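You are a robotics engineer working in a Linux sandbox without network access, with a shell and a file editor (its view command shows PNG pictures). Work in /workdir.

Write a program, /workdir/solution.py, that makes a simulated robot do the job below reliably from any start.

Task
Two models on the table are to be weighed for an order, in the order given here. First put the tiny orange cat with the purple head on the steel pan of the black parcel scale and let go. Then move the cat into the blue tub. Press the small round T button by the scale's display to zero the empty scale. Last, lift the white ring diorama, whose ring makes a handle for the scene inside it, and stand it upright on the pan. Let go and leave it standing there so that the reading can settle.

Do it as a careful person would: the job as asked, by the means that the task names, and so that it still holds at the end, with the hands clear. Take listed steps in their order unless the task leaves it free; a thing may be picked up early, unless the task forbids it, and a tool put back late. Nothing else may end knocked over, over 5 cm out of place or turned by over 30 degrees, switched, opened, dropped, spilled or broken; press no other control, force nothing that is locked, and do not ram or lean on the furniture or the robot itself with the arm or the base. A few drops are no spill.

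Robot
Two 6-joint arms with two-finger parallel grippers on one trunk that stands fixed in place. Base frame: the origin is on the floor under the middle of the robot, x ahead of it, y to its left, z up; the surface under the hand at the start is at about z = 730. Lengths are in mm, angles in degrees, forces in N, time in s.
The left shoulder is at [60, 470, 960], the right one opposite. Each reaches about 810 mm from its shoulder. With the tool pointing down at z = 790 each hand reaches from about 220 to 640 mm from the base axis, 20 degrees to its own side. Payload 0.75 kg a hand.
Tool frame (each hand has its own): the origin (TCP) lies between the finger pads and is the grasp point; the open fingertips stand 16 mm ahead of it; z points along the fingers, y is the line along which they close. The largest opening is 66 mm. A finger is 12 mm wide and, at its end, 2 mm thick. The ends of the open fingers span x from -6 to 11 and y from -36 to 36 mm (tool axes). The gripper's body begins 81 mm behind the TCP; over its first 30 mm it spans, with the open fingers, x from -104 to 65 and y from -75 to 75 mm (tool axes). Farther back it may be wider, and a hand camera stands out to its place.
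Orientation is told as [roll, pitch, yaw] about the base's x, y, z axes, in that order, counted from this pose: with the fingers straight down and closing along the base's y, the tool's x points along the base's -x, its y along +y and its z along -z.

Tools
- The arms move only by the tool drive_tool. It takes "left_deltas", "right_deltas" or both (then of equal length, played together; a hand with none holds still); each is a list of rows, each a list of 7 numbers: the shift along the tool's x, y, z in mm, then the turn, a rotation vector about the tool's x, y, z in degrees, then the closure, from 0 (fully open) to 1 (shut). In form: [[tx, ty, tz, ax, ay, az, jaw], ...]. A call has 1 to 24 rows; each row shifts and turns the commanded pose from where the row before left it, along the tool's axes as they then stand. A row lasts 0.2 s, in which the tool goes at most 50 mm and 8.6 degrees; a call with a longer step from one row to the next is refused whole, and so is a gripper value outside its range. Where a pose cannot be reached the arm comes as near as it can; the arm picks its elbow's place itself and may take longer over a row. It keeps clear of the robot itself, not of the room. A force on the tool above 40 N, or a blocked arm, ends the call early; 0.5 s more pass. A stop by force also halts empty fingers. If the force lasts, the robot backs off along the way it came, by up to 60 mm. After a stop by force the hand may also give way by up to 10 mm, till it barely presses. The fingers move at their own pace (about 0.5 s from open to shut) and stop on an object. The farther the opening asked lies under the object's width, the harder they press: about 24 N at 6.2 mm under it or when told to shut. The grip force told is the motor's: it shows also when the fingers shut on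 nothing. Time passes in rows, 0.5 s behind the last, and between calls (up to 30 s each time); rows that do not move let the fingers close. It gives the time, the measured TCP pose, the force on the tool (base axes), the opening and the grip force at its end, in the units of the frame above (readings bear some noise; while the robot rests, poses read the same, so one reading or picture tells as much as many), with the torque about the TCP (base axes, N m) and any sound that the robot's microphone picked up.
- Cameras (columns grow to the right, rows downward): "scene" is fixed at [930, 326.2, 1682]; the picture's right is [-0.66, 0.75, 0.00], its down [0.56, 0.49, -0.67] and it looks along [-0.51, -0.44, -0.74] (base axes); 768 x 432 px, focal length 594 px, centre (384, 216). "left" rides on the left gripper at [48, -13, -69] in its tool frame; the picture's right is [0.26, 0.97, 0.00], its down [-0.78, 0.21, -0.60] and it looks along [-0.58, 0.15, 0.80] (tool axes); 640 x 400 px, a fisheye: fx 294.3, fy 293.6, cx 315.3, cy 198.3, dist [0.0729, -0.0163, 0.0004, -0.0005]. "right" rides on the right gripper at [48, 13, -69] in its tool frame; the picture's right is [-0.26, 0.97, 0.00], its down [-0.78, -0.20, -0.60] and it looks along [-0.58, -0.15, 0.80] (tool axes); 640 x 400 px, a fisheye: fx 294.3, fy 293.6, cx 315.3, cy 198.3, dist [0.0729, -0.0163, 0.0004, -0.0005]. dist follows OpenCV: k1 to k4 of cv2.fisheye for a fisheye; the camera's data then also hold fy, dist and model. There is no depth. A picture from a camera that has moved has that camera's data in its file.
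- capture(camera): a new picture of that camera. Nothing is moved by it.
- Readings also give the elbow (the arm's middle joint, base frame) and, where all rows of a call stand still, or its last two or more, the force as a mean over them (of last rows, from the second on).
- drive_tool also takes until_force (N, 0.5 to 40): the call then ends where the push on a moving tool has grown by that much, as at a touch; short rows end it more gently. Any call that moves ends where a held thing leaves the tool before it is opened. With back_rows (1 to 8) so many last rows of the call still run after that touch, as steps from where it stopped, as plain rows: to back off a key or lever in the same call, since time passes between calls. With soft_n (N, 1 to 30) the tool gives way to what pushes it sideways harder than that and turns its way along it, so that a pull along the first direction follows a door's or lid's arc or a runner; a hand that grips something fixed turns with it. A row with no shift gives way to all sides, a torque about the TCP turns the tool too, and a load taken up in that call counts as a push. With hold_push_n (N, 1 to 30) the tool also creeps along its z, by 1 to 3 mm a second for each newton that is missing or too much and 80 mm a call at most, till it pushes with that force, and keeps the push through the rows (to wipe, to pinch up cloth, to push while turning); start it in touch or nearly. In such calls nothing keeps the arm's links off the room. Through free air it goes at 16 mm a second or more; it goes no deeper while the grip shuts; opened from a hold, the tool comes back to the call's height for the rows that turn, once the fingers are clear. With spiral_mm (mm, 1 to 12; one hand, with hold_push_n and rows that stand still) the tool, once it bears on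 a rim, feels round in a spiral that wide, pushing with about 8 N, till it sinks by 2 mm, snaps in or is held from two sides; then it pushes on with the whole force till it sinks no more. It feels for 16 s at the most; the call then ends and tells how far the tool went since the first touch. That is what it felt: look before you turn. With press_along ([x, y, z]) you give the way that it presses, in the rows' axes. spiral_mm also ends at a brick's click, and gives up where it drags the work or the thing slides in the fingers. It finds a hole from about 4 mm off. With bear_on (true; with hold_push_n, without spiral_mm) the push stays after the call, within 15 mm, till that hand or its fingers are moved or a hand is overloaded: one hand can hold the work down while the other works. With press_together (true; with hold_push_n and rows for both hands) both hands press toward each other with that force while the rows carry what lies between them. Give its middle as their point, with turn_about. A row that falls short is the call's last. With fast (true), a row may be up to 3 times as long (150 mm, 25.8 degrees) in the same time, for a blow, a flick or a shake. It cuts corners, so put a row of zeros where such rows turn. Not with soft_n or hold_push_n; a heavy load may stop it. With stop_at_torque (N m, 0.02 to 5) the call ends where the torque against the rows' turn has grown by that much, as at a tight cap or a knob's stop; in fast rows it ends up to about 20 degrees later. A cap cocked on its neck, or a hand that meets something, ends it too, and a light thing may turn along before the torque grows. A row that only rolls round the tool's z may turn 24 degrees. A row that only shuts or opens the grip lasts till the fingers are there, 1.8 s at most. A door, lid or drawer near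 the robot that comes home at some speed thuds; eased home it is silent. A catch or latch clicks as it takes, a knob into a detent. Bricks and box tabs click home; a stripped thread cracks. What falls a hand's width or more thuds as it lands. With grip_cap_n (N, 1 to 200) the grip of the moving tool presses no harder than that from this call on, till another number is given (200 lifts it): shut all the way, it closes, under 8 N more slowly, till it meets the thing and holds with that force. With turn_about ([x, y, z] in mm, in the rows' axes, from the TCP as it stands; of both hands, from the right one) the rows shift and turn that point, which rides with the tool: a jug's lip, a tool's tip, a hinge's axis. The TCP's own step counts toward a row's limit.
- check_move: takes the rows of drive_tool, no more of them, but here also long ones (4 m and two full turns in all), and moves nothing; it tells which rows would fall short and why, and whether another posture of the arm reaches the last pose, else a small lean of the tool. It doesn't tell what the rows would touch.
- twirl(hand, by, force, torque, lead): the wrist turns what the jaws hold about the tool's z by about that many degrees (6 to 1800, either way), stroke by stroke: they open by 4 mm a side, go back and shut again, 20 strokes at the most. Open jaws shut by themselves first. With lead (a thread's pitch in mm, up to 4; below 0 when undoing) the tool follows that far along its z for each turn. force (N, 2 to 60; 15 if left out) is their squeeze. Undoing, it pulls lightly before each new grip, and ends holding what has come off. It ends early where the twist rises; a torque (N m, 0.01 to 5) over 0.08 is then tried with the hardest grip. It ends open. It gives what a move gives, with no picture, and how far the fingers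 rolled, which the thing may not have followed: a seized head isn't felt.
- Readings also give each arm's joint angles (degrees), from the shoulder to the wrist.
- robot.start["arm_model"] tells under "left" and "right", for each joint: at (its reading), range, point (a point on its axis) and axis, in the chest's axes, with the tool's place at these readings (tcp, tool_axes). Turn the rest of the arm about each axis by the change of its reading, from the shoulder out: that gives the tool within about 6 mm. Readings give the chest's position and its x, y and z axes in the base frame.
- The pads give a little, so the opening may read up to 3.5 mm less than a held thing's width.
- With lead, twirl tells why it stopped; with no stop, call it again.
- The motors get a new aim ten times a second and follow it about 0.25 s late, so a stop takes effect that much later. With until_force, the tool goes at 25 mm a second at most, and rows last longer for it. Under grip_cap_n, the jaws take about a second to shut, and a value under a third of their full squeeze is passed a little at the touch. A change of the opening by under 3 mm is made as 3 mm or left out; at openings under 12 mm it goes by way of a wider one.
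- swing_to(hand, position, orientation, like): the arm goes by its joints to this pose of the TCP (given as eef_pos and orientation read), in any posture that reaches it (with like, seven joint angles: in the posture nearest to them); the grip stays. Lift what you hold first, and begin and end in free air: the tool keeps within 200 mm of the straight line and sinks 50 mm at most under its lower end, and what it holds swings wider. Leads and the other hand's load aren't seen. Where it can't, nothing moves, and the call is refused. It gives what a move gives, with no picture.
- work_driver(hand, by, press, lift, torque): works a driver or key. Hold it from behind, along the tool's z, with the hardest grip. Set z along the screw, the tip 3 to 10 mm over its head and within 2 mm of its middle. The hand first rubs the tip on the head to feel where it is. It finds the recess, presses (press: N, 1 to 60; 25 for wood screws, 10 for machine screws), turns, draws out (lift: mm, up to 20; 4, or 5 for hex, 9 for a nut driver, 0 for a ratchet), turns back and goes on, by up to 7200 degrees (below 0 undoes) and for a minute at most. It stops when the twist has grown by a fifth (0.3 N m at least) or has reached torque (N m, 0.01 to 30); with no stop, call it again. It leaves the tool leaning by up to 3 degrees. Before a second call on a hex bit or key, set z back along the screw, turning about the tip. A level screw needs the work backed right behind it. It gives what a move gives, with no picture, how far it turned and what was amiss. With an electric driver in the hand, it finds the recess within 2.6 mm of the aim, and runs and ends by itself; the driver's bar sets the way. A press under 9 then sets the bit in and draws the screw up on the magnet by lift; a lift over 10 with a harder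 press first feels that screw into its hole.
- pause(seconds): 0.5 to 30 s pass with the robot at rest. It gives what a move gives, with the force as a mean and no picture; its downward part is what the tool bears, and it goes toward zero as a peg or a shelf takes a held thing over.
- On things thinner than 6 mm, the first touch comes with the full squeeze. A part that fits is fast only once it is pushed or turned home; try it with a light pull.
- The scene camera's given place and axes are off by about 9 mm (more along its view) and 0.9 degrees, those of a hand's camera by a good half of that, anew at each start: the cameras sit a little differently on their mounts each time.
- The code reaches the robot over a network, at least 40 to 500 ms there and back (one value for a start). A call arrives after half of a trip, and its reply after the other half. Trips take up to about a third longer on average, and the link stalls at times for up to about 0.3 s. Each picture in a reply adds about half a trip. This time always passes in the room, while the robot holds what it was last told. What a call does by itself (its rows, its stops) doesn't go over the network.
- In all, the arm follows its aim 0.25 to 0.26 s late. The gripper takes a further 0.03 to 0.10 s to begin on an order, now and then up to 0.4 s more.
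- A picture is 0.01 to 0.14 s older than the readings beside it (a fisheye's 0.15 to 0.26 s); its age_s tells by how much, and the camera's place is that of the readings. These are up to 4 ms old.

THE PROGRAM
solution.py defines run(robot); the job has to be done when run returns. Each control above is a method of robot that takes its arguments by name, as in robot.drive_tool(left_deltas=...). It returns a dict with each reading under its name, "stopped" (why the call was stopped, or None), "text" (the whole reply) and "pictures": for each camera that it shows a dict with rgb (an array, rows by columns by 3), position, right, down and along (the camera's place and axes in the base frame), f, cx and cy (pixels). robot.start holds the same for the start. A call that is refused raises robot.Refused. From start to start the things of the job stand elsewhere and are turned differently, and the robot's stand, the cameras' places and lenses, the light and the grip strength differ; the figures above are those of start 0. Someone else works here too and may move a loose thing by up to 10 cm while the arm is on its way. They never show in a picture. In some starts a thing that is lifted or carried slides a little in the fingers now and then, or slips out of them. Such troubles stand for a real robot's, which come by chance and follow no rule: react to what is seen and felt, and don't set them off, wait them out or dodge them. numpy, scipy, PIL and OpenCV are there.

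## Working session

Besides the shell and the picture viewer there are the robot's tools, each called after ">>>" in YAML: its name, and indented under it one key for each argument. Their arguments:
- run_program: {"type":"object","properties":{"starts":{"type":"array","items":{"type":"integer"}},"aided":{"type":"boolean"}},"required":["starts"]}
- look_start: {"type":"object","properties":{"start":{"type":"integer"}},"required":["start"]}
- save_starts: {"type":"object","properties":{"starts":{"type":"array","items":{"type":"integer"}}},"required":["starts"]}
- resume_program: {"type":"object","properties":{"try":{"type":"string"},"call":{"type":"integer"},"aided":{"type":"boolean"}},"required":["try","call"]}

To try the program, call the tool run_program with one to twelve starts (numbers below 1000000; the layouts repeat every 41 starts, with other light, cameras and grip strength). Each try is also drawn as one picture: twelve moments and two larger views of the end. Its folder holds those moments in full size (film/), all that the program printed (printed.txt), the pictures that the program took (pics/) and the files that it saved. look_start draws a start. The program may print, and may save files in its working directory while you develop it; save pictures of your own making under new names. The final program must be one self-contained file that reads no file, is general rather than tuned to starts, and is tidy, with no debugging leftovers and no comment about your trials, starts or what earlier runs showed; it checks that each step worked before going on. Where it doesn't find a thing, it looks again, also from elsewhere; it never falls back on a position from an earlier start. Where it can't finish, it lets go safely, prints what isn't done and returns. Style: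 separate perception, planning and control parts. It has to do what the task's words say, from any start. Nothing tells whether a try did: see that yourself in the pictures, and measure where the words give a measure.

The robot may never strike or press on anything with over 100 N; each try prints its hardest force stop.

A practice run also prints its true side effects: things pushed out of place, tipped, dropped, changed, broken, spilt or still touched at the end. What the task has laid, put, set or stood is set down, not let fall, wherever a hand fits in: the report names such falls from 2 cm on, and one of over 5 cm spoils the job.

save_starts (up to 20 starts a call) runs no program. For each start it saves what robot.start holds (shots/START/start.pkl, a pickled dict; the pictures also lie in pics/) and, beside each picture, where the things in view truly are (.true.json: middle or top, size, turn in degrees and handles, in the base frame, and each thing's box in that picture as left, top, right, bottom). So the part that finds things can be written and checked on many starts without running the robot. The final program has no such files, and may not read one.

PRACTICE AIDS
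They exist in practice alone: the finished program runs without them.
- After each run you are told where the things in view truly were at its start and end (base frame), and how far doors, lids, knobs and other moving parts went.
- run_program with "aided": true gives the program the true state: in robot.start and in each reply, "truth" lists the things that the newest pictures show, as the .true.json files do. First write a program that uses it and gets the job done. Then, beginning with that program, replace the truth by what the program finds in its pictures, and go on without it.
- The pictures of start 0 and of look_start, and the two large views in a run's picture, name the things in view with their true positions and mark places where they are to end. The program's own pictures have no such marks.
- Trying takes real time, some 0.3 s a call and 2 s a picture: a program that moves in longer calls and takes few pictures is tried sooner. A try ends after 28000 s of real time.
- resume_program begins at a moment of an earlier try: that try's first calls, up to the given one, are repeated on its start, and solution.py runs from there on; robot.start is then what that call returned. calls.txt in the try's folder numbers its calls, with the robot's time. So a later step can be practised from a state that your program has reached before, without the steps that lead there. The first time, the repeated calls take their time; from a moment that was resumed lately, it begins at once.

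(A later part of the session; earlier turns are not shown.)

View /tmp/m.png

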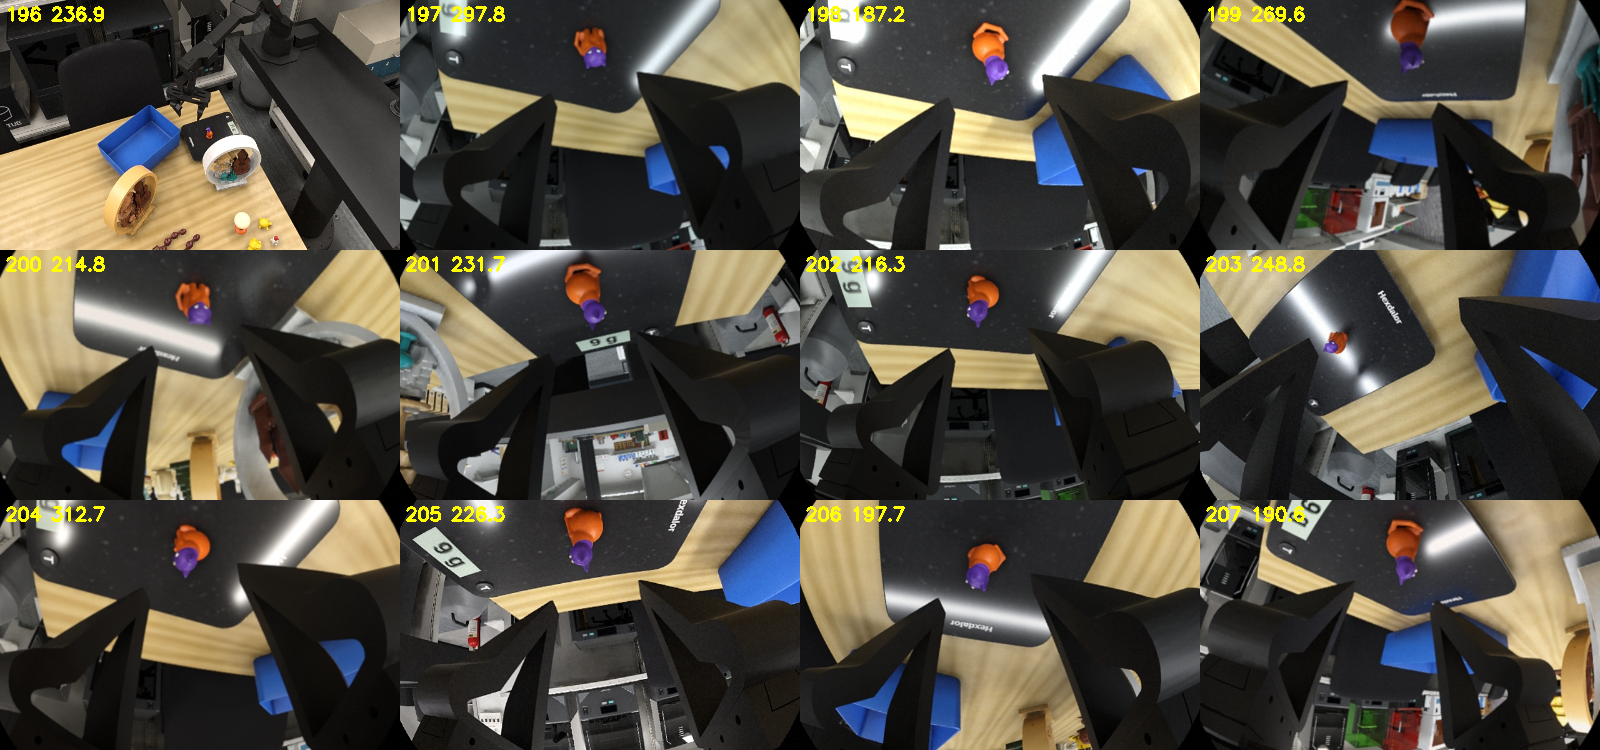

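View /workdir/runs/029_start197/film.png

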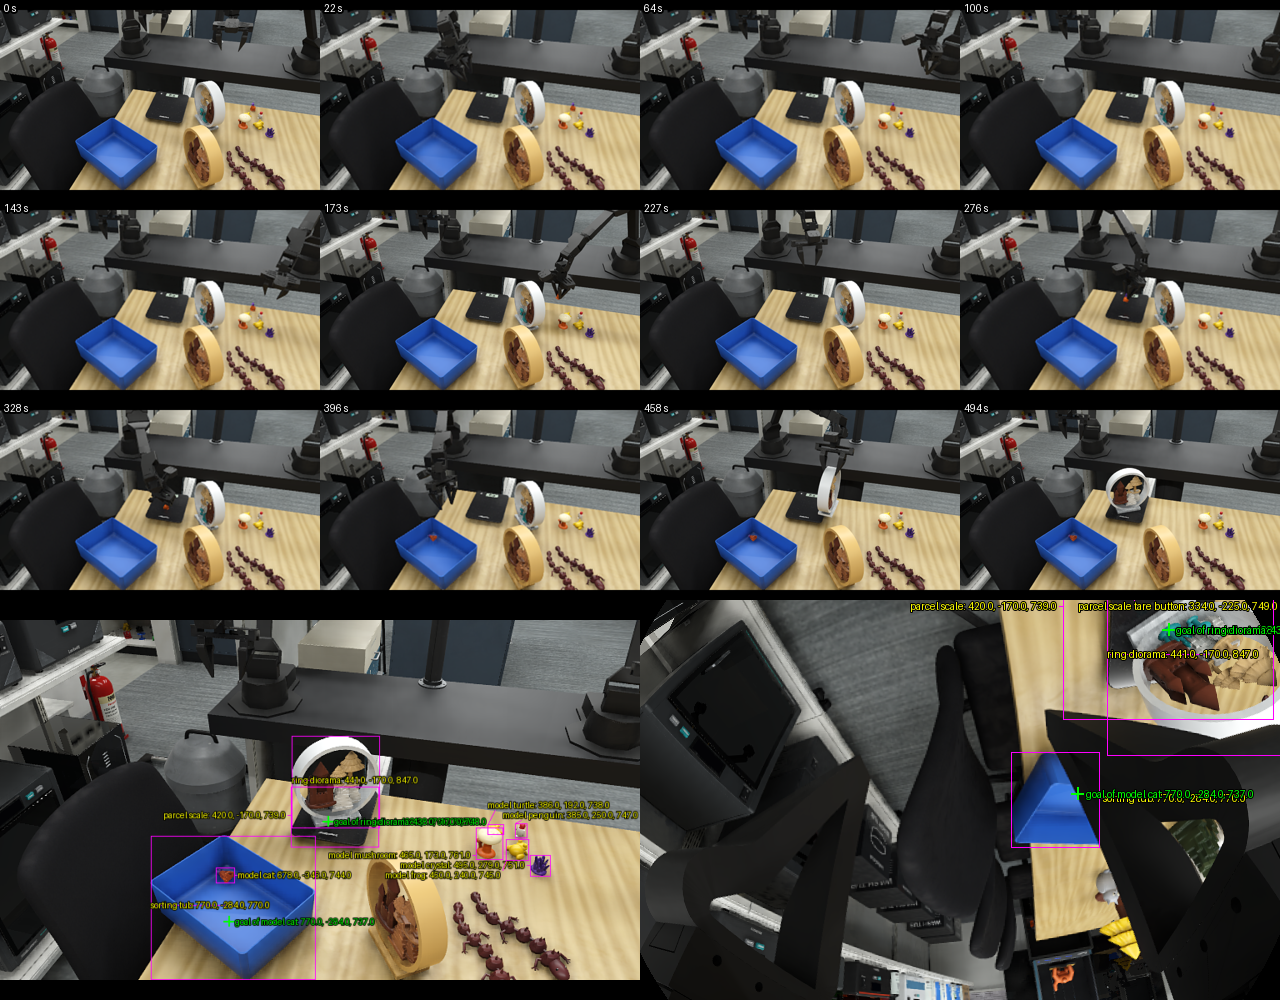

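View /workdir/runs/029_start207/film.png

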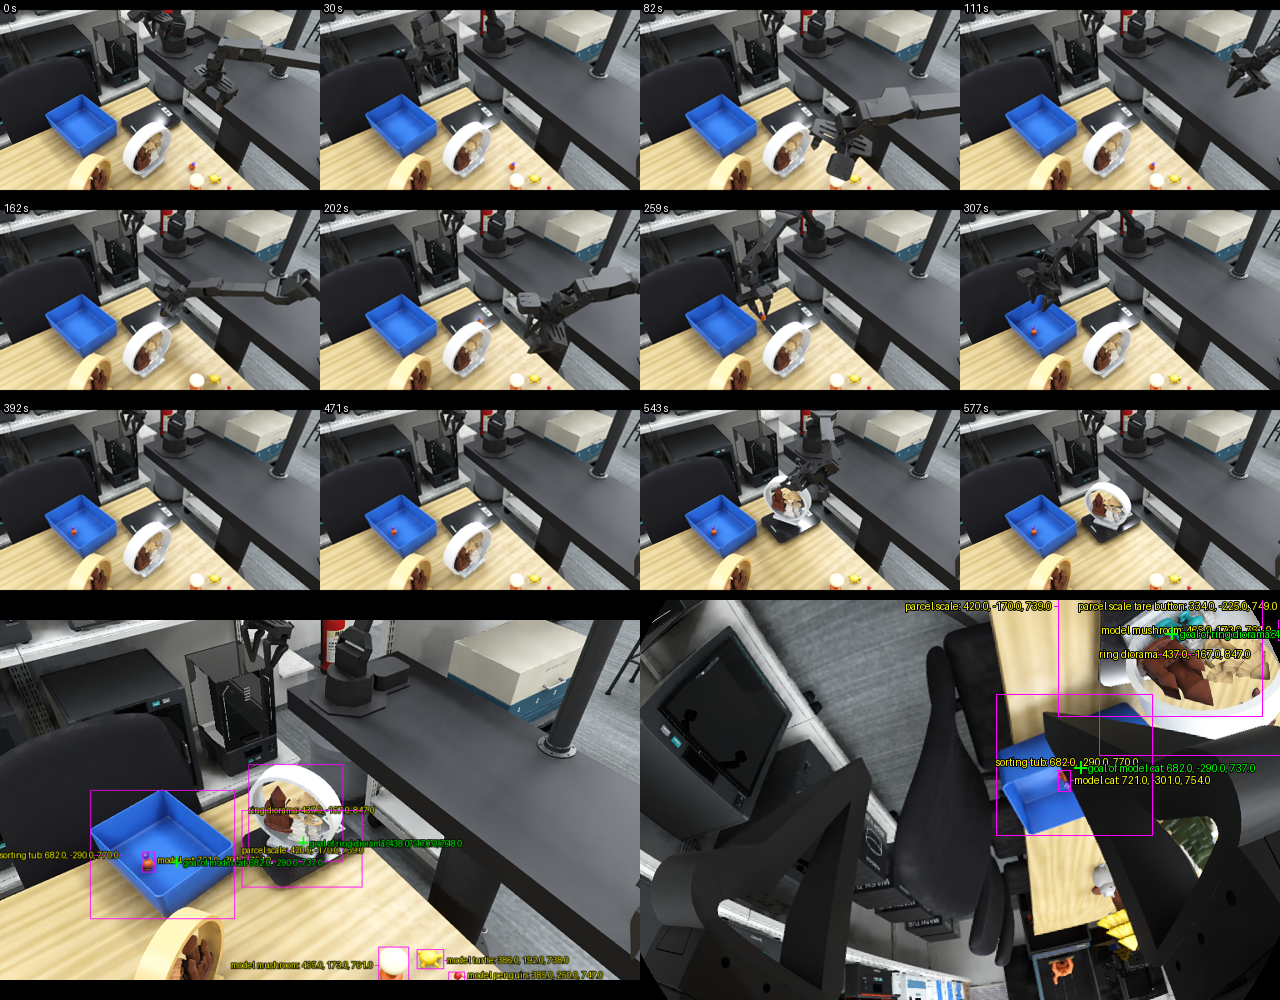

